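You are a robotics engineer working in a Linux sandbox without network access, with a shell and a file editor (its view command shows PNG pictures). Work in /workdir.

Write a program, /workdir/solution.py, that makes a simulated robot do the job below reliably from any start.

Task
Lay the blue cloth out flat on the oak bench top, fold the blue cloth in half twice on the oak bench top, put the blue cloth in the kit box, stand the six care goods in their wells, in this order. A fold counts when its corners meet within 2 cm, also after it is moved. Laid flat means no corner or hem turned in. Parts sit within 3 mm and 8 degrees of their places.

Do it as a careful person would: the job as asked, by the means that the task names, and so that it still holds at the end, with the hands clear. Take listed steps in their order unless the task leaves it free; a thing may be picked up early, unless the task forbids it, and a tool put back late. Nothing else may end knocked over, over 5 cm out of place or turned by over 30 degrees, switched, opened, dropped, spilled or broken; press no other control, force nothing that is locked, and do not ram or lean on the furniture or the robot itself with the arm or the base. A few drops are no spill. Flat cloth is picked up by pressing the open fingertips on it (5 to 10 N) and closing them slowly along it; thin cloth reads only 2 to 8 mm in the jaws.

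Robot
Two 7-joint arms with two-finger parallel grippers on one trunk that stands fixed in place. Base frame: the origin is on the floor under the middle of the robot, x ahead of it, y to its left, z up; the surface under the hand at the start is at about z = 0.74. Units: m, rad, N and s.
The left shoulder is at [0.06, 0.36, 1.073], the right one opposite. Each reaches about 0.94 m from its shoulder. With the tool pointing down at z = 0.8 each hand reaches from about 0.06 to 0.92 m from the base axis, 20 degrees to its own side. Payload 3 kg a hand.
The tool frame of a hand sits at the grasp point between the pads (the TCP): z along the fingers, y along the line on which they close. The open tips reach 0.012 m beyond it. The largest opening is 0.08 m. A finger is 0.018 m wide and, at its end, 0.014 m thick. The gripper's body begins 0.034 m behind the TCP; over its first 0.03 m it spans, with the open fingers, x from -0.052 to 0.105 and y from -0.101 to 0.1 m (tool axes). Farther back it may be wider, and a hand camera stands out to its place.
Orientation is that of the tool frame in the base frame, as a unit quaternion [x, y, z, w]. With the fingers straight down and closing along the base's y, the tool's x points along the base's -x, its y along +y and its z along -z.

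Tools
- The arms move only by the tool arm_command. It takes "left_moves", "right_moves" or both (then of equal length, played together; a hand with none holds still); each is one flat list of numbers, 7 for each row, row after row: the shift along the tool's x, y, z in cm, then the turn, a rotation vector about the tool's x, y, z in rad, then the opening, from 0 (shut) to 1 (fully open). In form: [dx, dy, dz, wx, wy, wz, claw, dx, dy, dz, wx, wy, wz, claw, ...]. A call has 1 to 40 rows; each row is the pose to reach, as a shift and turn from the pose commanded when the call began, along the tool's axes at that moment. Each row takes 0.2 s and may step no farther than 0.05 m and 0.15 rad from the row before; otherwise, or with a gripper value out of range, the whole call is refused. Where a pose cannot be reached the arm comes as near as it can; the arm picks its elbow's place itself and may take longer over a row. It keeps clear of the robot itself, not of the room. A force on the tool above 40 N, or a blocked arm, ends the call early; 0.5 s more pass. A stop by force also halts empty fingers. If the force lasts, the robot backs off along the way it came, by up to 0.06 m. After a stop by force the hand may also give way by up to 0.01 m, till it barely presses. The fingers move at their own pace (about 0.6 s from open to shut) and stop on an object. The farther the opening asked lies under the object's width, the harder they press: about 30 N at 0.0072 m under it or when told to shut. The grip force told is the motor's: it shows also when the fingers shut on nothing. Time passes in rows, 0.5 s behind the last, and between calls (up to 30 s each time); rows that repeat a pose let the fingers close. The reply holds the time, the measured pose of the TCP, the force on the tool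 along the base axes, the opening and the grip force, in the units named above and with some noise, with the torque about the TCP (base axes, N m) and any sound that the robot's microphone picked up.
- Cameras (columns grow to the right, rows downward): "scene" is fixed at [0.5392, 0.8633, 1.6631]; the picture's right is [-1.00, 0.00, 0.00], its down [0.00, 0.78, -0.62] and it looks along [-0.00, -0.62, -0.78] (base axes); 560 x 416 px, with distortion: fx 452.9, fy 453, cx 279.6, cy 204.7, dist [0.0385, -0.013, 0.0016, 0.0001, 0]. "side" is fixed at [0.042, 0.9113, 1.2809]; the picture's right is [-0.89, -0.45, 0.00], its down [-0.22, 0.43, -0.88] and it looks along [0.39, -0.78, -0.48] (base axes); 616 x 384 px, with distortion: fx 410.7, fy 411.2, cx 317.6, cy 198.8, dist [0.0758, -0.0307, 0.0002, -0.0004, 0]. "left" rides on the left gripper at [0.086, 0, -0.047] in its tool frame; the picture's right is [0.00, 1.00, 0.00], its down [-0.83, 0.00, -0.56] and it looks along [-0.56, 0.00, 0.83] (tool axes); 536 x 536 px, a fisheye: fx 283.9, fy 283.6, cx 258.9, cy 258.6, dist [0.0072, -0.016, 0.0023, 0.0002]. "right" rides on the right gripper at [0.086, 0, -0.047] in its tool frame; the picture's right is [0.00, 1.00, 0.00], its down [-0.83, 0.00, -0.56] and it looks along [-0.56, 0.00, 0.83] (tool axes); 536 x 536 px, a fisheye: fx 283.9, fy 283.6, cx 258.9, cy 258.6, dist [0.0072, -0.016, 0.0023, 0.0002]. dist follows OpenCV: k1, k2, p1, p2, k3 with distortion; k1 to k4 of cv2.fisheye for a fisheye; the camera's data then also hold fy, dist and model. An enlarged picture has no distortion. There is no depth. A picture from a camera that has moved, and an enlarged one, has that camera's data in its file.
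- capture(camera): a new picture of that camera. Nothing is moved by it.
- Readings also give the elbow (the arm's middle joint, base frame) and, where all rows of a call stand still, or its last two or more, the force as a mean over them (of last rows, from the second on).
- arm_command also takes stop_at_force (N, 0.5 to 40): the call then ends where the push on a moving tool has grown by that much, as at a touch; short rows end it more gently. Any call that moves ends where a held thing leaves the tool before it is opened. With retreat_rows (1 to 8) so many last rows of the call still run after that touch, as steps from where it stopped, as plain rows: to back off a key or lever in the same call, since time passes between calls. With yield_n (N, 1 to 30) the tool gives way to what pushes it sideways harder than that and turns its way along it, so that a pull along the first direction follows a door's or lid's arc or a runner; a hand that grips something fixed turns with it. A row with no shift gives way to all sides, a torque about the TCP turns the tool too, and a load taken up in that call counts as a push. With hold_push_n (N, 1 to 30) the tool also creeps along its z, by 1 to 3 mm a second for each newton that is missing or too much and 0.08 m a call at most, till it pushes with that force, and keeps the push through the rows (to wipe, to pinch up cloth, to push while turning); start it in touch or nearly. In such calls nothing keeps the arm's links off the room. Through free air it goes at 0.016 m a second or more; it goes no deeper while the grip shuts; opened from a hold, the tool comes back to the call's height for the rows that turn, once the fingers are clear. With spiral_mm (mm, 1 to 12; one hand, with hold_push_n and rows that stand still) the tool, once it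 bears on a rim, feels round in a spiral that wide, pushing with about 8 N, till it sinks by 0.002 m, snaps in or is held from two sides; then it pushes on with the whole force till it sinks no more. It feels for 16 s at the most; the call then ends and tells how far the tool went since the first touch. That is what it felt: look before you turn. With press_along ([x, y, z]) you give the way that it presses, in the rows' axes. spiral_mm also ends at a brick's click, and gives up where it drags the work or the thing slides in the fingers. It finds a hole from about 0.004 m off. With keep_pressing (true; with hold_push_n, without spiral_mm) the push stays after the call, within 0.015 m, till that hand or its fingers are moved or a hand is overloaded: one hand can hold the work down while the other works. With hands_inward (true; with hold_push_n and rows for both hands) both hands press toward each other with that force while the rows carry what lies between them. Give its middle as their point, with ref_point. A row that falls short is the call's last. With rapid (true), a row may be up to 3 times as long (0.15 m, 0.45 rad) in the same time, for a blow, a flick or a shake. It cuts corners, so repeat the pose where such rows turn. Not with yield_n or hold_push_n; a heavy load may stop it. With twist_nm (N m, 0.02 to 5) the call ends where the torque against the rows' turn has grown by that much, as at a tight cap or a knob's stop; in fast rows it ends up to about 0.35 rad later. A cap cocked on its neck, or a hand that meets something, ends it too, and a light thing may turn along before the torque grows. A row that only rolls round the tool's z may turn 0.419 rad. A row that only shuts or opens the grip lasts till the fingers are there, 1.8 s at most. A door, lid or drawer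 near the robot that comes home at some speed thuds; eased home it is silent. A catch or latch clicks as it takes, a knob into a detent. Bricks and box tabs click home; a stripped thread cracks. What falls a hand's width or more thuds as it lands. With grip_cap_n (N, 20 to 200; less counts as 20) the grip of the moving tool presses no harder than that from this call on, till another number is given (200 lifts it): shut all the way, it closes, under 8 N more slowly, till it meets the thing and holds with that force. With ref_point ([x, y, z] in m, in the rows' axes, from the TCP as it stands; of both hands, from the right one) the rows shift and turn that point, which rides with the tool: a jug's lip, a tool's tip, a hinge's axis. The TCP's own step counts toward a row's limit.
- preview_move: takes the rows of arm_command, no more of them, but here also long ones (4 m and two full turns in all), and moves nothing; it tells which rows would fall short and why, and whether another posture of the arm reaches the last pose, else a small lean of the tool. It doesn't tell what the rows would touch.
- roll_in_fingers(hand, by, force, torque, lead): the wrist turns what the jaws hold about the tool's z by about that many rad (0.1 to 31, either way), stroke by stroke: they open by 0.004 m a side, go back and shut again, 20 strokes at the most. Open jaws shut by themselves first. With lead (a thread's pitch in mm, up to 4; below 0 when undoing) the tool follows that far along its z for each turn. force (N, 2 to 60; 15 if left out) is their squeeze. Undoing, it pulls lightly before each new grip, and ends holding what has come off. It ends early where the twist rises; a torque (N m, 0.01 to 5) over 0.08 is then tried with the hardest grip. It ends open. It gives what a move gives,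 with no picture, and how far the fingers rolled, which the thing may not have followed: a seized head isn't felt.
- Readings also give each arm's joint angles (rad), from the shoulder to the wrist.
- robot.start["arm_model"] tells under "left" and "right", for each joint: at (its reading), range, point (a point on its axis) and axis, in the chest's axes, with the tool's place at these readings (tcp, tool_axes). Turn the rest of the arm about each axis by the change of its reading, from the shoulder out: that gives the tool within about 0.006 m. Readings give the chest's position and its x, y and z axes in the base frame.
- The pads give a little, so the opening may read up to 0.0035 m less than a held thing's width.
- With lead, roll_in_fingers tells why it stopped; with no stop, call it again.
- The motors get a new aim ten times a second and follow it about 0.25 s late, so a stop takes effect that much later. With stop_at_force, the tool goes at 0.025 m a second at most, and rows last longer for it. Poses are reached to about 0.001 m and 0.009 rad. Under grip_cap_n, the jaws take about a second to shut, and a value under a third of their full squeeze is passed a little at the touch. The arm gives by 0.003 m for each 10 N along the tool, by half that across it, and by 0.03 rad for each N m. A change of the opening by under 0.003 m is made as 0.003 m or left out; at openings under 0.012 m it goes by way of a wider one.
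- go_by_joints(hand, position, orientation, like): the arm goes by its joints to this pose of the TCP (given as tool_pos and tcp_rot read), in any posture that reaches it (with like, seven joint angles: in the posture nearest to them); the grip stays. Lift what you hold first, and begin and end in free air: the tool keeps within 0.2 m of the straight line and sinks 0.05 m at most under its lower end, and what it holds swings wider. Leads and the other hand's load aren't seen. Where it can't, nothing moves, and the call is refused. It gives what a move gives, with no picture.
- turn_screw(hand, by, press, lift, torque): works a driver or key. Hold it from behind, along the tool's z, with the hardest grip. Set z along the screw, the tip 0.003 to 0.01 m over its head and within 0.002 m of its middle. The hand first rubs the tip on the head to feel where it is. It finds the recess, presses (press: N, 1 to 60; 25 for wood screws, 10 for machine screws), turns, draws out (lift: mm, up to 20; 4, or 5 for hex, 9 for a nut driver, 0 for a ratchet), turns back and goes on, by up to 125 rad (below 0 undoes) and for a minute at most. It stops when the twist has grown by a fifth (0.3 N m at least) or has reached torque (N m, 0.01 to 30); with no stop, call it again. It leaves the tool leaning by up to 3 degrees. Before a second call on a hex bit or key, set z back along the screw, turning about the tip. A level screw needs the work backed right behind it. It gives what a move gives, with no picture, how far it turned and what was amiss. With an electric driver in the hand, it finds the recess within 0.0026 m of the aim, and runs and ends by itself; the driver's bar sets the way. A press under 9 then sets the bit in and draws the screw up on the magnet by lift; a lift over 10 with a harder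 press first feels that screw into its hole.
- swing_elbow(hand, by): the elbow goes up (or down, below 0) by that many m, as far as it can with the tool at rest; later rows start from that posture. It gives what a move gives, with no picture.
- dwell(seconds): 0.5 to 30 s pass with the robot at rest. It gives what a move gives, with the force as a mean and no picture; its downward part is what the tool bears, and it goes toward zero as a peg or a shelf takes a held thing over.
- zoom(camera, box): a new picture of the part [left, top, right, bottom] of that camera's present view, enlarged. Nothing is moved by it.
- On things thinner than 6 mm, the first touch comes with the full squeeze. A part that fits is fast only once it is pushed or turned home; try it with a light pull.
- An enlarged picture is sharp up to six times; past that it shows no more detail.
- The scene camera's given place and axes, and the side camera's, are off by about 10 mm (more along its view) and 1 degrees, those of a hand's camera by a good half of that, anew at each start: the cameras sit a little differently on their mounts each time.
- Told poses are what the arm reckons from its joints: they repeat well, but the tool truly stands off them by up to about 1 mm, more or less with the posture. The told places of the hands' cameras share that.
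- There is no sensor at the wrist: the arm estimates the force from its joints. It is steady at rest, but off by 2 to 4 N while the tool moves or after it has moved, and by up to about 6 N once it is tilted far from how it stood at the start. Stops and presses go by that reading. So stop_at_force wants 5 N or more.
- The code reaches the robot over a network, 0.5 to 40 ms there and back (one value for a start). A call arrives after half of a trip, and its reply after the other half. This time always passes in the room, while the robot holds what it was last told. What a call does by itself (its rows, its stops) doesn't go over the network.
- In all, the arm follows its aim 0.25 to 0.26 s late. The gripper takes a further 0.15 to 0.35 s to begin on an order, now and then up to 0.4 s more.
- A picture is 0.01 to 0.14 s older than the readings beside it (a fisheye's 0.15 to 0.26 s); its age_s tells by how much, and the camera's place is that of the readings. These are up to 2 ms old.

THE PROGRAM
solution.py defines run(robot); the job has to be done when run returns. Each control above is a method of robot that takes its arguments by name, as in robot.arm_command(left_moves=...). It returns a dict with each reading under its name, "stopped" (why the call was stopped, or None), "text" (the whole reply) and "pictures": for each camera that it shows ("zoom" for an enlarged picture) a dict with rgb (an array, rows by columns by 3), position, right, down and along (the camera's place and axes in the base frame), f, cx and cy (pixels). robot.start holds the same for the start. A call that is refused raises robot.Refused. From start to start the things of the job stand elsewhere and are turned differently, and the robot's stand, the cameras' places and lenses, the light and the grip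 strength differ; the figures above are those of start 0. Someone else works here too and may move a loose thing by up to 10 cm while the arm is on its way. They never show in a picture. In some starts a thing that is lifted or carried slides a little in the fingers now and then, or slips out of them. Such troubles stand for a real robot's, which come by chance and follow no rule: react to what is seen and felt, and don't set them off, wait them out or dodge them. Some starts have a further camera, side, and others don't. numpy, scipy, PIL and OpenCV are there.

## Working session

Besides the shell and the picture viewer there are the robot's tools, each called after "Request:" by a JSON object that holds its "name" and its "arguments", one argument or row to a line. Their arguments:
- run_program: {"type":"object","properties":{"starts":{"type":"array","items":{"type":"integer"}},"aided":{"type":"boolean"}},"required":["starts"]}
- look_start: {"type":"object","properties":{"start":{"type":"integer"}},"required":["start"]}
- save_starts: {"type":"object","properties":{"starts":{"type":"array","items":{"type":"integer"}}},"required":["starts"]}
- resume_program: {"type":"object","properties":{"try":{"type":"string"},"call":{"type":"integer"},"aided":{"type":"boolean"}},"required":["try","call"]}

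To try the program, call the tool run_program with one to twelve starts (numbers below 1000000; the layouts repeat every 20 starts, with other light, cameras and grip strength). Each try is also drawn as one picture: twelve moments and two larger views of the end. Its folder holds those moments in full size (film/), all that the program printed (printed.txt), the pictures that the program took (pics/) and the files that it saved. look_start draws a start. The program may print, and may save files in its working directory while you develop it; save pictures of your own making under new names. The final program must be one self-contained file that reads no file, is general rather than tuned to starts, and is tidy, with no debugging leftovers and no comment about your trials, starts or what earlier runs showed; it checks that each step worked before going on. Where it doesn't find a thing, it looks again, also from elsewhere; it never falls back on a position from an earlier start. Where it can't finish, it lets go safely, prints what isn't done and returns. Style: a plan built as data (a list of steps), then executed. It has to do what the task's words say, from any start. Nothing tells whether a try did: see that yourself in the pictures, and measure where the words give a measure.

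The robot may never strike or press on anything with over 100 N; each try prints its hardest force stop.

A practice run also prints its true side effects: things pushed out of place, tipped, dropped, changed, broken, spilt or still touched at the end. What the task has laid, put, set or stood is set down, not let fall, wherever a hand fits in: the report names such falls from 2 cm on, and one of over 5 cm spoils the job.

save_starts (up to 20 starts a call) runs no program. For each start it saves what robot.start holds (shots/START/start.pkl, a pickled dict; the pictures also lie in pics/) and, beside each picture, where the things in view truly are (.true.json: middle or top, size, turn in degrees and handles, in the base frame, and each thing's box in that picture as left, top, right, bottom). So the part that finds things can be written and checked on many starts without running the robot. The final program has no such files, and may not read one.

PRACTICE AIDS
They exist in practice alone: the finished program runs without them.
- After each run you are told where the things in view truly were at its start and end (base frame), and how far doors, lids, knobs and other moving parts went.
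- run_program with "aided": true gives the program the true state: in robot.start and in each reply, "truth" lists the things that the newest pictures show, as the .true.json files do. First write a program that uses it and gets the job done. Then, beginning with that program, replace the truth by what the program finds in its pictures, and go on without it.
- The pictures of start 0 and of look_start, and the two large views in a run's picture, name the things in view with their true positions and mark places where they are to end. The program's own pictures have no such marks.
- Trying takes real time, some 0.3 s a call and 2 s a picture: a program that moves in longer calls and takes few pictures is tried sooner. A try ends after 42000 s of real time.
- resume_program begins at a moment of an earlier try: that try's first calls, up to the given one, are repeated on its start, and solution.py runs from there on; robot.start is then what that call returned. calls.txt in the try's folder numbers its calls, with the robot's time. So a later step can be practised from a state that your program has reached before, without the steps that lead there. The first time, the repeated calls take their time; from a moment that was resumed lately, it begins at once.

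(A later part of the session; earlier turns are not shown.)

```bash
cd /workdir; ls; wc -l src/*.py dev/*.py; cat build.sh
```

```text
build.sh
cam.py
dev
kin.py
lg.sh
mock.py
mounts6.pkl
off.py
pics
queue.txt
runs
sh2.py
sheet.py
shots
solution.py
src
src_old
start0
sumstarts.py
t1.py
t10.py
t11.py
t12.py
t13.py
t14.py
t15.py
t16.py
t2.py
t3.py
t4.py
t5.py
t6.py
t7.py
t8.py
t9.py
v
   343 src/a_core.py
    63 src/b_bench.py
   119 src/c_find.py
   109 src/d_shape.py
   155 src/e_room.py
   203 src/f_goods.py
   361 src/g_cloth.py
    57 src/h_plan.py
    19 dev/e1.py
     7 dev/e10.py
    16 dev/e11.py
    52 dev/e12.py
    16 dev/e2.py
    64 dev/e3.py
    42 dev/e4.py
    18 dev/e5.py
    22 dev/e6.py
    43 dev/e7.py
    25 dev/e8.py
    68 dev/e9.py
    76 dev/fold.py
    24 dev/full.py
    19 dev/goods_test.py
    40 dev/hooks.py
   120 dev/lib.py
    22 dev/res.py
  2103 total
#!/bin/sh
cd /workdir; F=""; for n in "$@"; do F="$F dev/$n.py"; done; cat src/[a-y]*.py dev/hooks.py $F > solution.py; python3 -c "import solution"
```

```bash
cd /workdir; cat src/a_core.py
```

```text
"""Spread a cloth, fold it twice, put it in the kit box and stand six care goods in their wells."""
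from collections import Counter, namedtuple
from contextlib import suppress
from functools import partial
from itertools import combinations, permutations, product

import cv2
import numpy as np
from scipy.optimize import least_squares
from scipy.spatial.transform import Rotation

HANDS = ("left", "right")
SHOULDER = {"left": np.array([0.06, 0.36, 1.073]), "right": np.array([0.06, -0.36, 1.073])}
SIDE = {"left": 1, "right": -1}
BENCH_Z = 0.74
TIP = 0.012                     # the fingertips reach this far beyond the TCP
FULL_GAP = 0.08
CLEAR_Z = 0.90                  # a TCP this high passes over everything on the bench
CAMERA_ON_TOOL = np.array([0.086, 0.0, -0.047])

# yaw: the way the hand's camera faces; lean: the way the fingers point (rad); gap: jaw opening
Pose = namedtuple("Pose", "x y z yaw lean_x lean_y gap", defaults=(0.0, 0.0, 0.0, FULL_GAP))


class Trouble(Exception):
    """A motion or a step did not come out as planned."""


# ---------------------------------------------------------------- geometry

def unit(angle):
    return np.array([np.cos(angle), np.sin(angle)])


def heading(v):
    return float(np.arctan2(v[1], v[0]))


def norm(v):
    return np.linalg.norm(v, axis=-1)


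def wrap(angle, centre=0.0, period=2 * np.pi):
    return (angle - centre + period / 2) % period - period / 2 + centre


def turned(v, angle):
    return np.asarray(v) @ np.array([unit(angle), unit(angle + np.pi / 2)])


def at_height(xy, z):
    xy = np.asarray(xy, float)
    return np.concatenate([xy, np.broadcast_to(z, xy.shape[:-1])[..., None]], -1)


def xy_of(pose):
    return np.array(pose[:2])


def shifted(pose, by, dz=0.0):
    return pose._replace(x=pose.x + by[0], y=pose.y + by[1], z=pose.z + dz)


def rotation_of(pose):
    return (Rotation.from_rotvec([pose.lean_y, -pose.lean_x, 0])
            * Rotation.from_euler("z", pose.yaw) * Rotation.from_quat([0, 1, 0, 0]))


def middle_yaw(hand, xy):
    """The yaw at which the last joint is in the middle of its range."""
    return heading(np.asarray(xy) - SHOULDER[hand][:2]) - SIDE[hand] * np.pi / 4


def wrist_of(hand, pose):
    """From the shoulder to the wrist, with the elbow up."""
    along = rotation_of(pose).apply([0, 0, 1])
    flange = np.array(pose[:3]) - 0.21 * along - SHOULDER[hand]
    outward = at_height(unit(heading(flange)), 0.0)
    outward -= along * (outward @ along)
    return flange - 0.088 * outward / norm(outward)


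def in_reach(hand, pose):
    return 0.222 < norm(wrist_of(hand, pose)) < 0.70 and abs(pose.yaw - middle_yaw(hand, pose[:2])) < 2.65


def within_reach(hand, pose):
    """The pose, leant towards or away from the shoulder as little as it takes to reach it."""
    outward = unit(heading(xy_of(pose) - SHOULDER[hand][:2]))
    for lean in sorted(np.arange(-0.7, 0.9, 0.05), key=abs):
        leant = pose._replace(lean_x=pose.lean_x + lean * outward[0], lean_y=pose.lean_y + lean * outward[1])
        if 0.235 < norm(wrist_of(hand, leant)) < 0.69:
            return leant
    return pose


def arm_balls(hand, pose):
    """Balls that cover a hand and its forearm, as rows of x, y, z and radius."""
    on_tool = np.array([(0, y, -0.065, 0.04) for y in np.linspace(-0.07, 0.07, 5)]
                       + [(x, 0, -0.055, 0.027) for x in (-0.028, 0.05, 0.085)]
                       + [(0, 0, z, 0.055) for z in (-0.13, -0.17, -0.21, -0.25)])
    wrist = wrist_of(hand, pose)
    sag = np.sqrt(max(0.365 ** 2 - norm(wrist / 2) ** 2, 0.0))
    forearm = SHOULDER[hand] + np.linspace(wrist, 0.45 * wrist + [0, 0, sag], 8)
    return np.vstack([np.c_[rotation_of(pose).apply(on_tool[:, :3]) + pose[:3], on_tool[:, 3]],
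                      at_height(forearm, 0.075)])


def room_between(a, b):
    """The least room between two sets of balls."""
    return (norm(a[:, None, :3] - b[:, :3]) - a[:, 3:] - b[:, 3]).min()


def pitched(xy, z, yaw, pitch, gap=FULL_GAP):
    """A pose whose fingers lean about the line on which they close; above 0 away from the camera."""
    return Pose(*xy, z, yaw, *(pitch * unit(yaw)), gap)


def pitch_of(pose):
    return float(unit(pose.yaw) @ pose[4:6])


def hand_points(pose):
    """Points over the underside of a hand: fingers, body and camera."""
    fingers = [(x, side * (pose.gap / 2 + t * thick), z) for x in (-0.009, 0.009) for side in (-1, 1)
               for t in (0, 0.5, 1) for z, thick in ((TIP, 0.014), (-0.008, 0.014), (-0.022, 0.026))]
    body = list(product(np.linspace(-0.033, 0.033, 5), np.linspace(-0.103, 0.103, 14), [-0.034]))
    stalks = list(product([-0.052, 0.066, 0.085, 0.105], [-0.025, 0, 0.025], [-0.034]))
    wrist = [(*(0.06 * unit(a)), -0.12) for a in np.arange(8) * np.pi / 4]
    return rotation_of(pose).apply(fingers + body + stalks + wrist) + pose[:3]


def clearance(pose, posts, walls):
    """The least room between a hand and the walls or upright posts (rows of x, y, radius, top)."""
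    points = hand_points(pose)
    room = np.maximum(norm(points[:, None, :2] - posts[:, :2]) - posts[:, 2], points[:, 2:] - posts[:, 3])
    return min(room.min(initial=1.0), walls[0] - points[:, 0].max(), points[:, 1].min() - walls[1],
               points[:, 2].min(where=np.arange(len(points)) >= 36, initial=1.0) - BENCH_Z)


def view_pose(xy, yaw, height, lean=0.3):
    """The pose that puts the hand's camera at this height over xy, looking nearly straight down."""
    pose = pitched((0, 0), 0, yaw, -lean)
    x, y, z = at_height(xy, BENCH_Z + height) - rotation_of(pose).apply(CAMERA_ON_TOOL)
    return pose._replace(x=x, y=y, z=z)


# ---------------------------------------------------------------- cameras

OAK = np.array([190.0, 155.0, 110.0])


def balanced(rgb):
    """The picture, smoothed a little and scaled so that the bench top has its usual colour."""
    image = cv2.GaussianBlur(np.asarray(rgb, np.float32), (0, 0), 0.7)
    r, g, b = np.moveaxis(image, -1, 0)
    oak = (r > 50) & (r > g) & (g > 1.08 * b) & (r > 1.25 * b)
    gain = OAK / np.median(image[oak], axis=0) if oak.sum() > 500 else 1.0
    return (image * gain).astype(np.float32)


def warmth(colour):
    """About 0.26 on oak, near 0 on grey things, below 0 on blue ones."""
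    return (colour[..., 0] - colour[..., 2]) / (colour[..., 0] + colour[..., 2] + 10)


def largest_blob(mask):
    _, labels, stats, _ = cv2.connectedComponentsWithStats(mask.astype(np.uint8))
    return labels == 1 + np.argmax(stats[1:, cv2.CC_STAT_AREA]) if len(stats) > 1 else labels > 0


def outlines(mask, low, grain):
    """The outer outlines of a plan's mask, as places, with their areas."""
    found = cv2.findContours(mask.astype(np.uint8), cv2.RETR_EXTERNAL, cv2.CHAIN_APPROX_NONE)[0]
    return [(c[:, 0, ::-1] * grain + low, cv2.contourArea(c) * grain ** 2) for c in found]


class View:
    """A picture of a hand's fisheye camera, with the means to go between pixels and places."""

    def __init__(self, picture, mount=np.zeros(6)):
        self.picture = picture
        self.colour = balanced(picture["rgb"])
        self.focal = np.array([picture["f"], picture.get("fy", picture["f"])])
        self.centre = np.array([picture["cx"], picture["cy"]])
        self.lens = np.r_[picture["dist"][::-1], 1.0]
        self.remount(mount)

    def remount(self, mount):
        """Corrects the told camera place by a shift and a turn, both in the camera's axes."""
        told = np.array([self.picture[k] for k in ("right", "down", "along")], float).T
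        self.origin = np.array(self.picture["position"], float) + told @ mount[:3]
        self.axes = told @ Rotation.from_rotvec(mount[3:]).as_matrix()

    def pixels(self, points):
        d = (np.asarray(points, float) - self.origin) @ self.axes
        r = np.maximum(norm(d[..., :2]), 1e-9)
        angle = np.minimum(np.arctan2(r, d[..., 2]), 1.5)
        bent = angle * np.polyval(self.lens, angle ** 2)
        return self.centre + self.focal * d[..., :2] * (bent / r)[..., None]

    def rays(self, pixels):
        d = (np.asarray(pixels, float) - self.centre) / self.focal
        bent = np.maximum(norm(d), 1e-9)
        angle = bent
        for _ in range(5):
            angle = bent / np.polyval(self.lens, angle ** 2)
        return at_height(d * (np.sin(angle) / bent)[..., None], np.cos(angle)) @ self.axes.T

    def places(self, pixels, z):
        """Where the rays of these pixels meet the level plane at height z."""
        rays = self.rays(pixels)
        return self.origin[:2] + rays[..., :2] * (z - self.origin[2]) / np.minimum(rays[..., 2:], -1e-3)

    def sample(self, image, points):
        """The values of an image-sized array at a two-dimensional array of points."""
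        uv = self.pixels(points).astype(np.float32)
        return cv2.remap(image, uv[..., 0], uv[..., 1], cv2.INTER_LINEAR)

    def plan(self, low, high, z, grain):
        """The level plane at height z seen from above: cell [i, j] lies at low + grain * (i, j)."""
        grid = np.meshgrid(*(np.arange(a, b, grain) for a, b in zip(low, high)), indexing="ij")
        return self.sample(self.colour, at_height(np.stack(grid, -1), z))


# ---------------------------------------------------------------- arms

class Arms:
    """Moves the hands through poses given in the base frame and keeps the latest readings."""

    def __init__(self, robot):
        self.robot = robot
        self.readings = dict(robot.start)
        self.asked_gap = {h: FULL_GAP if self.gap(h) > FULL_GAP / 2 else 0.0 for h in HANDS}
        self.mount = {h: np.zeros(6) for h in HANDS}
        self.walls = (np.inf, -np.inf)          # x of the wall ahead, y of the wall on the right

    def call(self, control, **arguments):
        try:
            reply = getattr(self.robot, control)(**arguments)
        except self.robot.Refused as refusal:
            raise Trouble(f"{control} was refused: {refusal}")
        self.readings.update(reply)
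        return reply

    def gap(self, hand):
        return float(self.readings[hand + "_opening"])

    def force(self, hand):
        return np.array(self.readings[hand + "_force"], float)

    def pose(self, hand):
        position = self.readings[hand + "_tool_pos"]
        rotation = Rotation.from_quat(self.readings[hand + "_tcp_rot"])
        along = rotation.apply([0, 0, 1])
        lean = unit(heading(along)) * np.arctan2(norm(along[:2]), -along[2])
        upright = Rotation.from_rotvec([-lean[1], lean[0], 0]) * rotation
        yaw = wrap(heading(upright.apply([-1, 0, 0])), middle_yaw(hand, position[:2]))
        return Pose(*position, yaw, *lean, self.asked_gap[hand])

    def span(self):
        return norm(xy_of(self.pose("left")) - xy_of(self.pose("right")))

    def look(self, hand):
        return View(self.call("capture", camera=hand)["pictures"][hand], self.mount[hand])

    def rows(self, hand, poses):
        now = self.pose(hand)
        back = rotation_of(now).inv()
        return [round(float(v), 5) for p in poses
                for v in (*back.apply(np.subtract(p[:3], now[:3])) * 100,
                          *(back * rotation_of(p)).as_rotvec(), np.clip(p.gap / FULL_GAP, 0, 1))]

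    def move(self, ways, step=0.045, lead=0, rest=0, **options):
        """Takes each hand through its list of poses, together. Returns why it stopped, or None."""
        last = {h: self.pose(h) for h in ways}
        paths = {h: [last[h]] * lead for h in ways}
        for i in range(max(map(len, ways.values()))):
            goal = {h: way[min(i, len(way) - 1)] for h, way in ways.items()}
            change = {h: np.subtract(goal[h], last[h]) for h in ways}
            count = int(np.ceil(max(max(norm(c[:3]) / step, norm(c[3:6]) / 0.13) for c in change.values())))
            if count == 0 and (i == 0 or any(c[6] for c in change.values())):
                count = 1
            for h in ways:
                paths[h] += [Pose(*(last[h] + change[h] * (k + 1) / count))._replace(gap=goal[h].gap)
                             for k in range(count)]
            last = goal
        paths = {h: path + path[-1:] * rest for h, path in paths.items()}
        for i in range(0, max(map(len, paths.values())), 40):
            part = {h: path[i:i + 40] for h, path in paths.items()}
            reply = self.call("arm_command", **{h + "_moves": self.rows(h, part[h]) for h in ways}, **options)
            self.asked_gap.update({h: part[h][-1].gap for h in ways})
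            if reply["stopped"]:
                return reply["stopped"]
        return None

    def go(self, ways, **options):
        """Like move, but the hands have to arrive."""
        stopped = self.move(ways, **options)
        if stopped:
            raise Trouble(f"stopped on the way: {stopped}")
        for hand, way in ways.items():
            miss = np.subtract(self.pose(hand), way[-1])
            if norm(miss[:3]) > 0.015 or norm(miss[3:6]) > 0.15:
                raise Trouble(f"the {hand} hand fell short")

    def route(self, hand, goal):
        """Up, off the walls, round the shoulder rather than past it, and down to the goal."""
        def inside(pose):
            return pose._replace(x=min(pose.x, self.walls[0] - 0.14), y=max(pose.y, self.walls[1] + 0.14))

        start, end = (p._replace(z=max(p.z, CLEAR_Z)) for p in (self.pose(hand), goal))
        half = Pose(*np.add(inside(start), inside(end)) / 2)._replace(gap=goal.gap)
        out = [xy_of(p) - SHOULDER[hand][:2] for p in (half, start, end)]
        detour = max(0.0, min(0.36, (norm(out[1]) + norm(out[2])) / 2) - norm(out[0]))
        return [start, inside(start), shifted(half, unit(heading(out[0])) * detour), inside(end), end, goal]

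    def travel(self, goals, **options):
        self.go({h: self.route(h, goal) for h, goal in goals.items()}, **options)

    def part_hands(self):
        """Moves the hands up and away from each other, as far as they will go."""
        across = unit(heading(xy_of(self.pose("left")) - xy_of(self.pose("right")))) + [0, 1]
        for hand in HANDS * 2:
            self.move({hand: [shifted(self.pose(hand), 0.02 * SIDE[hand] * across, 0.03)]})

    def unwind(self, hand):
        """Brings an arm that has twisted itself back to the kind of posture in which it began."""
        like = self.robot.start[hand + "_joint angles"]
        if np.abs(np.subtract(self.readings[hand + "_joint angles"], like))[[2, 4]].max() > 1.3:
            self.move({hand: [self.pose(hand)._replace(z=1.0)]})
            goal = parked(hand)
            with suppress(Trouble):
                self.call("go_by_joints", hand=hand, position=list(goal[:3]), like=list(like),
                          orientation=rotation_of(goal).as_quat().tolist())

    def set_gap(self, hands, gap, **options):
        self.move({h: [self.pose(h)._replace(gap=gap)] for h in hands}, **options)


def parked(hand):
    return Pose(0.42, 0.40 * SIDE[hand], 1.05)
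```

```bash
cd /workdir; cat src/b_bench.py src/c_find.py src/d_shape.py
```

```text
# ---------------------------------------------------------------- the bench, and the cameras' mounts

OUTWARD = np.array([[-1.0, 0.0], [1.0, 0.0], [0.0, -1.0], [0.0, 1.0]])     # near, far, right, left edge


def rough_edges(views):
    """How far the oak top extends along each outward direction."""
    extents = []
    for view in views:
        rows, columns = np.nonzero(largest_blob(warmth(view.colour) > 0.16))
        if len(rows) > 2000:
            places = view.places(np.c_[columns, rows], BENCH_Z)
            places = places[norm(places - view.origin[:2]) < 0.7]
            extents.append(np.percentile(places @ OUTWARD.T, 99.9, axis=0))
    if len(extents) < 4:
        raise Trouble("the bench top is not in view")
    return np.sort(extents, axis=0)[-2]


def edge_pixels(view, edges, k):
    """Pixels that lie on one edge of the bench top."""
    out, along = OUTWARD[k], OUTWARD[3 if k < 2 else 1]
    low, high = (-edges[2], edges[3]) if k < 2 else (-edges[0], edges[1])
    across = edges[k] + np.arange(-0.04, 0.04, 0.0005)
    points = np.arange(low + 0.02, high - 0.02, 0.005)[:, None, None] * along + across[:, None] * out
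    strip = view.sample(view.colour, at_height(points, BENCH_Z))
    drop = -cv2.Sobel(cv2.GaussianBlur(strip[..., 0] - strip[..., 2], (0, 0), 2), -1, 1, 0)
    at = 20 + np.argmax(drop[:, 20:-20], axis=1)
    line = np.arange(len(at))
    pixels = view.pixels(at_height(points[line, at], BENCH_Z))
    near = norm(points[line, at] - view.origin[:2]) < 2.2 * (view.origin[2] - BENCH_Z)
    good = ((warmth(strip[line, at - 16]) > 0.18) & (warmth(strip[line, at + 16]) < 0.12)
            & (norm(pixels - view.centre) < 0.53 * len(view.colour)) & near
            & (pixels.min(1) > 8) & (pixels.max(1) < len(view.colour) - 8)
            & (view.origin[:2] @ out < edges[k] - 0.02))
    return pixels[good]


def calibrate(views):
    """The error of each hand camera's mount, and the bench's edges, from views at several yaws."""
    edges = rough_edges([v for hand in HANDS for v in views[hand]])
    seen = [(view, k, edge_pixels(view, edges, k)) for hand in HANDS for view in views[hand] for k in range(4)]

    def misses(x):
        for hand, mount in zip(HANDS, x[:12].reshape(2, 6)):
            for view in views[hand]:
                view.remount(mount)
        outward = OUTWARD @ np.array([unit(x[16]), unit(x[16] + np.pi / 2)])
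        off = [x[:12] / 0.01]
        for view, k, pixels in seen:
            normal = at_height(outward[k] * (view.origin[2] - BENCH_Z), x[12 + k] - view.origin[:2] @ outward[k])
            off.append(view.rays(pixels) @ normal * view.focal[0] / norm(normal))
        return np.concatenate(off)

    x = start = np.r_[np.zeros(12), edges, 0.0]
    for tolerance in (6.0, 1.5, 0.5):
        x = least_squares(misses, x, bounds=(start - 0.05, start + 0.05), loss="cauchy", f_scale=tolerance,
                          x_scale=0.01).x
    if np.median(np.abs(misses(x))) > 1.0:
        raise Trouble("the bench's edges do not agree between the views")
    return dict(zip(HANDS, x[:12].reshape(2, 6))), x[12:16] * [-1, 1, -1, 1]


# ---------------------------------------------------------------- finding the wells and the goods

INSERT_Z = 0.7635
WELL_FLOOR_Z = 0.744
WELL_PLAY = 0.0015              # a well is this much wider than its good

# hues in degrees; band: how far up the body has those hues; crown: width of the top face
Good = namedtuple("Good", "name hues saturation band width height crown")
GOODS = [
    Good("pink polish jar", (327, 357), 0.22, 0.042, 0.038, 0.042, 0.038),
    Good("green silk reel", (100, 146), 0.30, 0.042, 0.025, 0.046, 0.025),
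    Good("purple pearl vial", (265, 325), 0.25, 0.038, 0.016, 0.050, 0.016),
    Good("yellow wax stick", (42, 56), 0.62, 0.042, 0.020, 0.056, 0.020),
    Good("red dusting brush", (-8, 20), 0.55, 0.030, 0.014, 0.057, 0.011),
    Good("teal wash bottle", (153, 200), 0.30, 0.054, 0.031, 0.070, 0.020),
]


def find_wells(view, low, high, grain=0.0004):
    """The empty wells in a part of the bench, narrowest first, as rows of x, y and width."""
    plan = view.plan(low, high, INSERT_Z, grain)
    grey = plan.mean(-1)
    size = int(0.044 / grain) | 1
    rim = cv2.blur(cv2.morphologyEx(grey, cv2.MORPH_CLOSE, np.ones((size, size))), (15, 15))
    dark = (grey < 0.76 * rim).astype(np.uint8)
    _, labels, stats, centres = cv2.connectedComponentsWithStats(dark)
    wells = []
    for (_, _, w, h, area), centre in zip(stats[1:], centres[1:]):
        width = 2 * grain * np.sqrt(area / np.pi)
        if 0.011 < width < 0.048 and 0.62 < area / max(w, h) ** 2 < 0.86:
            xy = low + grain * centre[::-1]
            xy, width, cream = fit_well(view, xy, width)
            if cream:
                wells.append([*xy, width])
    return np.array(sorted(wells, key=lambda well: well[2])).reshape(-1, 3)


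def fit_well(view, xy, width):
    """Fits a circle to where a well's dark meets the cream insert."""
    spokes = unit(np.linspace(0, 2 * np.pi, 48, endpoint=False)).T
    radii = width / 2 + np.arange(-0.003, 0.004, 0.0001)
    fan = view.sample(view.colour, at_height(xy + spokes[:, None] * radii[:, None], INSERT_Z))
    rise = cv2.Sobel(cv2.blur(fan.mean(-1), (7, 1)), -1, 1, 0)
    rim = xy + spokes * radii[np.argmax(rise, axis=1), None]
    fit = least_squares(lambda c: norm(rim - c[:2]) - c[2], [*xy, width / 2], loss="cauchy", f_scale=0.0003).x
    around = fan[:, -1]
    cream = (np.abs(warmth(around) - 0.08) < 0.08) & (around[:, 1] > 0.91 * around[:, 0]) & (around[:, 1] > 55)
    round_ = np.median(np.abs(norm(rim - fit[:2]) - fit[2])) < 0.0008
    return fit[:2], 2 * fit[2], round_ and cream.mean() > 0.75


def refine_mount(views, sightings, mount):
    """Improves a camera's mount until the six wells fall on the same places in all its views."""
    pixels = [view.pixels(at_height(wells[:, :2], INSERT_Z)) for view, wells in zip(views, sightings)]

    def places(trial):
        for view in views:
            view.remount(trial)
        return np.array([view.places(uv, INSERT_Z) for view, uv in zip(views, pixels)])

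    def misses(trial):
        found = places(trial)
        height = np.mean([view.origin[2] for view in views]) - INSERT_Z
        return np.r_[(found - found.mean(0)).ravel() / (0.001 * height), (trial - mount) / 0.003]

    better = least_squares(misses, mount, loss="soft_l1", x_scale=0.003).x
    return better, places(better).mean(0)


def hue_mask(view, good):
    hue, saturation, value = np.moveaxis(cv2.cvtColor(view.colour, cv2.COLOR_RGB2HSV), -1, 0)
    low, high = good.hues
    return ((hue - low) % 360 < high - low) & (saturation > good.saturation) & (value > 30)


def sightings_of(view, good):
    """Patches of a good's hue and about its size: the pixel at the middle of each, and how well it fits."""
    mask = cv2.morphologyEx(hue_mask(view, good).astype(np.uint8), cv2.MORPH_CLOSE, np.ones((3, 3)))
    _, _, stats, centres = cv2.connectedComponentsWithStats(mask)
    found = []
    for area, pixel in zip(stats[1:, cv2.CC_STAT_AREA], centres[1:]):
        ray = view.rays(pixel)
        if area >= 10 and ray[2] < -0.3:
            distance = (BENCH_Z + good.band / 2 - view.origin[2]) / ray[2]
            shown = good.width * good.band * norm(ray[:2]) - np.pi / 4 * ray[2] * (
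                good.width ** 2 - (good.crown ** 2 if good.band < good.height else 0))
            ratio = area * (distance / view.focal[0]) ** 2 / max(shown, 1e-4)
            if 0.2 < ratio < 2.0:
                found.append((pixel, min(ratio, 1 / ratio)))
    return found


def find_good(views, good, edges):
    """Where most views see this good on the right hand's part of the bench, or None."""
    votes = np.array([[*view.places(pixel, BENCH_Z + good.band / 2), fit]
                      for view in views for pixel, fit in sightings_of(view, good)]).reshape(-1, 3)
    votes = votes[(votes[:, :2] > edges[[0, 2]]).all(1) & (votes[:, :2] < edges[[1, 3]]).all(1)]
    votes = votes[norm(votes[:, :2] - SHOULDER["right"][:2]) < 0.9]
    if not len(votes):
        return None
    weights = votes[:, 2] * (norm(votes[:, None, :2] - votes[:, :2]) < 0.02)
    return np.average(votes[:, :2], axis=0, weights=weights[np.argmax(weights.sum(1))])


def fit_crown(view, good, xy, span=0.008, grain=0.00025):
    """The middle of a standing good's top face near xy, and how clearly its rim shows."""
    half = span + good.crown / 2 + 0.002
    plan = np.log(view.plan(xy - half, xy + half, BENCH_Z + good.height, grain) + 10)
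    plan = np.dstack([plan.mean(-1), 2 * (plan - plan.mean(-1, keepdims=True))])
    slope = [cv2.GaussianBlur(cv2.Sobel(plan, -1, *d), (0, 0), 1.5) / (8000 * grain) for d in ((0, 1), (1, 0))]
    cells = int(2 * span / grain)
    score = np.zeros((cells, cells), np.float32)
    for u in unit(np.linspace(0, 2 * np.pi, 60, endpoint=False)).T:
        i, j = np.round((half - span + u * good.crown / 2) / grain).astype(int)
        score += np.sqrt(norm((u[0] * slope[0] + u[1] * slope[1])[i:i + cells, j:j + cells])) / 60
    best = np.unravel_index(np.argmax(score), score.shape)
    return xy - span + grain * np.array(best), float(score[best])


# ---------------------------------------------------------------- the cloth's outline

CLOTH_SIDE = 0.285
BLUNT = 0.0095                  # a corner that falls this short is turned in
STEP = 0.002                    # between the points of an outline

# inward: heading of the bisector; squareness: near 1 for a right angle with straight legs
Vertex = namedtuple("Vertex", "index xy inward angle squareness")
# xy: where two hems would meet; short: how far before that the cloth ends
Tip = namedtuple("Tip", "xy outward short")


def cross(a, b):
    return a[..., 0] * b[..., 1] - a[..., 1] * b[..., 0]


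class Shape:
    """The outline of the cloth from above, counter-clockwise."""

    def __init__(self, outline):
        ring = np.vstack([outline, outline[:1]])
        run = np.r_[0, np.cumsum(norm(np.diff(ring, axis=0)))]
        points = np.array([np.interp(np.arange(0, run[-1], STEP), run, column) for column in ring.T]).T
        area = cross(points, np.roll(points, -1, 0)).sum() / 2
        self.points, self.area = points[::int(np.sign(area))], abs(area)
        moments = cv2.moments(np.float32(self.points))
        self.middle = np.array([moments["m10"], moments["m01"]]) / moments["m00"]
        self.frame = frame = cv2.boxPoints(cv2.minAreaRect(np.float32(self.points * 1000))) / 1000
        self.centre = frame.mean(0)
        self.sides = sorted((frame[1] - frame[0], frame[2] - frame[1]), key=norm)
        self.missing = norm(frame[:, None] - self.points).min(1).max()      # of the worst corner of the frame
        self.vertices = self.find_vertices()
        self.corners = [max(self.vertices, key=lambda v: v.xy @ (corner - self.centre), default=None) for corner in frame]

    def stretch(self, first, last):
        return self.points[np.arange(first, last + 1) % len(self.points)]

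    def find_vertices(self, leg=14):
        ahead, behind = (np.roll(self.points, k, 0) - self.points for k in (-leg, leg))
        angle = np.arctan2(cross(ahead, behind), (ahead * behind).sum(1)) % (2 * np.pi)
        sharpest = np.min([np.roll(angle, k) for k in range(-leg, leg + 1)], axis=0)
        vertices = []
        for i in np.flatnonzero((angle == sharpest) & (angle < 2.4)):
            legs = [self.stretch(i + 2, i + 25), self.stretch(i - 25, i - 2)[::-1]]
            opening = (heading(legs[1][-1] - legs[1][0]) - heading(legs[0][-1] - legs[0][0])) % (2 * np.pi)
            squareness = np.exp(-((opening - np.pi / 2) / 0.35) ** 2 - (max(map(bulge, legs)) / 0.005) ** 2)
            vertices.append(Vertex(i, self.points[i], heading(ahead[i]) + angle[i] / 2, angle[i], squareness))
        return vertices

    def bulge_between(self, a, b):
        """How far the outline strays from the straight line between two vertices, on the nearer way round."""
        i, j = sorted((a.index, b.index))
        return min(bulge(self.stretch(i, j)), bulge(self.stretch(j, i + len(self.points))))

    def spans(self, apart):
        """The lengths between corners that are so many apart: 1 for the hems, 2 for the diagonals."""
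        places = np.array([corner.xy for corner in self.corners])
        return norm(places - np.roll(places, -apart, 0))

    def is_nearly_square(self):
        return self.area > 0.84 * CLOTH_SIDE ** 2 and self.missing < 0.04 and norm(self.sides[1]) < CLOTH_SIDE + 0.03

    def tip_at(self, corner):
        """Extends the two hems near a corner of the frame until they meet."""
        outward = unit(heading(corner - self.centre))
        near = self.points[np.abs(norm(self.points - corner) - 0.075) < 0.03]
        hems = [near[side * cross(near - corner, outward) > 0] for side in (1, -1)]
        (p, u), (q, v) = ((hem.mean(0), np.linalg.svd(hem - hem.mean(0))[2][0]) for hem in hems)
        meet = p + u * cross(q - p, v) / cross(u, v)
        return Tip(meet, outward, float(((meet - self.points) @ outward).min()))

    def tips(self):
        return [self.tip_at(corner) for corner in self.frame]

    def shows_four_corners(self):
        return (self.area > 0.62 * CLOTH_SIDE ** 2 and len(self.vertices) >= 4 and self.spans(1).min() > 0.17
                and all(corner.angle < 2.0 for corner in self.corners))

    def middle_lines(self):
        """The middle of the four corners, and the two lines that join the middles of opposite hems."""
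        places = np.array([corner.xy for corner in self.corners])
        middles = (places + np.roll(places, -1, 0)) / 2
        return places.mean(0), middles[:2] - middles[2:]

    def is_flat(self, slack):
        """Whether all four tips show, and no hem or diagonal is short by more than this."""
        return (self.is_nearly_square() and self.shows_four_corners() and max(tip.short for tip in self.tips()) < BLUNT
                and self.spans(1).min() > CLOTH_SIDE - slack and self.spans(2).min() > np.sqrt(2) * (CLOTH_SIDE - slack)
                and self.area > 0.93 * CLOTH_SIDE ** 2)

    def is_oblong(self, short, long, within):
        """Whether it fills a rectangle of this size out to its corners."""
        size = norm(np.array(self.sides))
        return bool(len(self.vertices) >= 4 and np.abs(size - [short, long]).max() < within
                    and self.missing < within + 0.004 and self.area > (size[0] - within) * (size[1] - within))


def bulge(points):
    chord = points[-1] - points[0]
    return np.abs(cross(points - points[0], chord)).max() / max(norm(chord), 1e-6)


def pair_merit(shape, a, b):
    """How likely two vertices are the ends of one hem."""
    length = norm(a.xy - b.xy)
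    hem = np.exp(-(shape.bulge_between(a, b) / 0.025) ** 2 - ((length - CLOTH_SIDE + 0.005) / 0.03) ** 2)
    pointed = sum(min(2.4 - vertex.angle, 0.8) for vertex in (a, b))
    return a.squareness + b.squareness + 2 * hem + 0.5 * pointed + 2 * (1 - abs(length / CLOTH_SIDE - 1))
```

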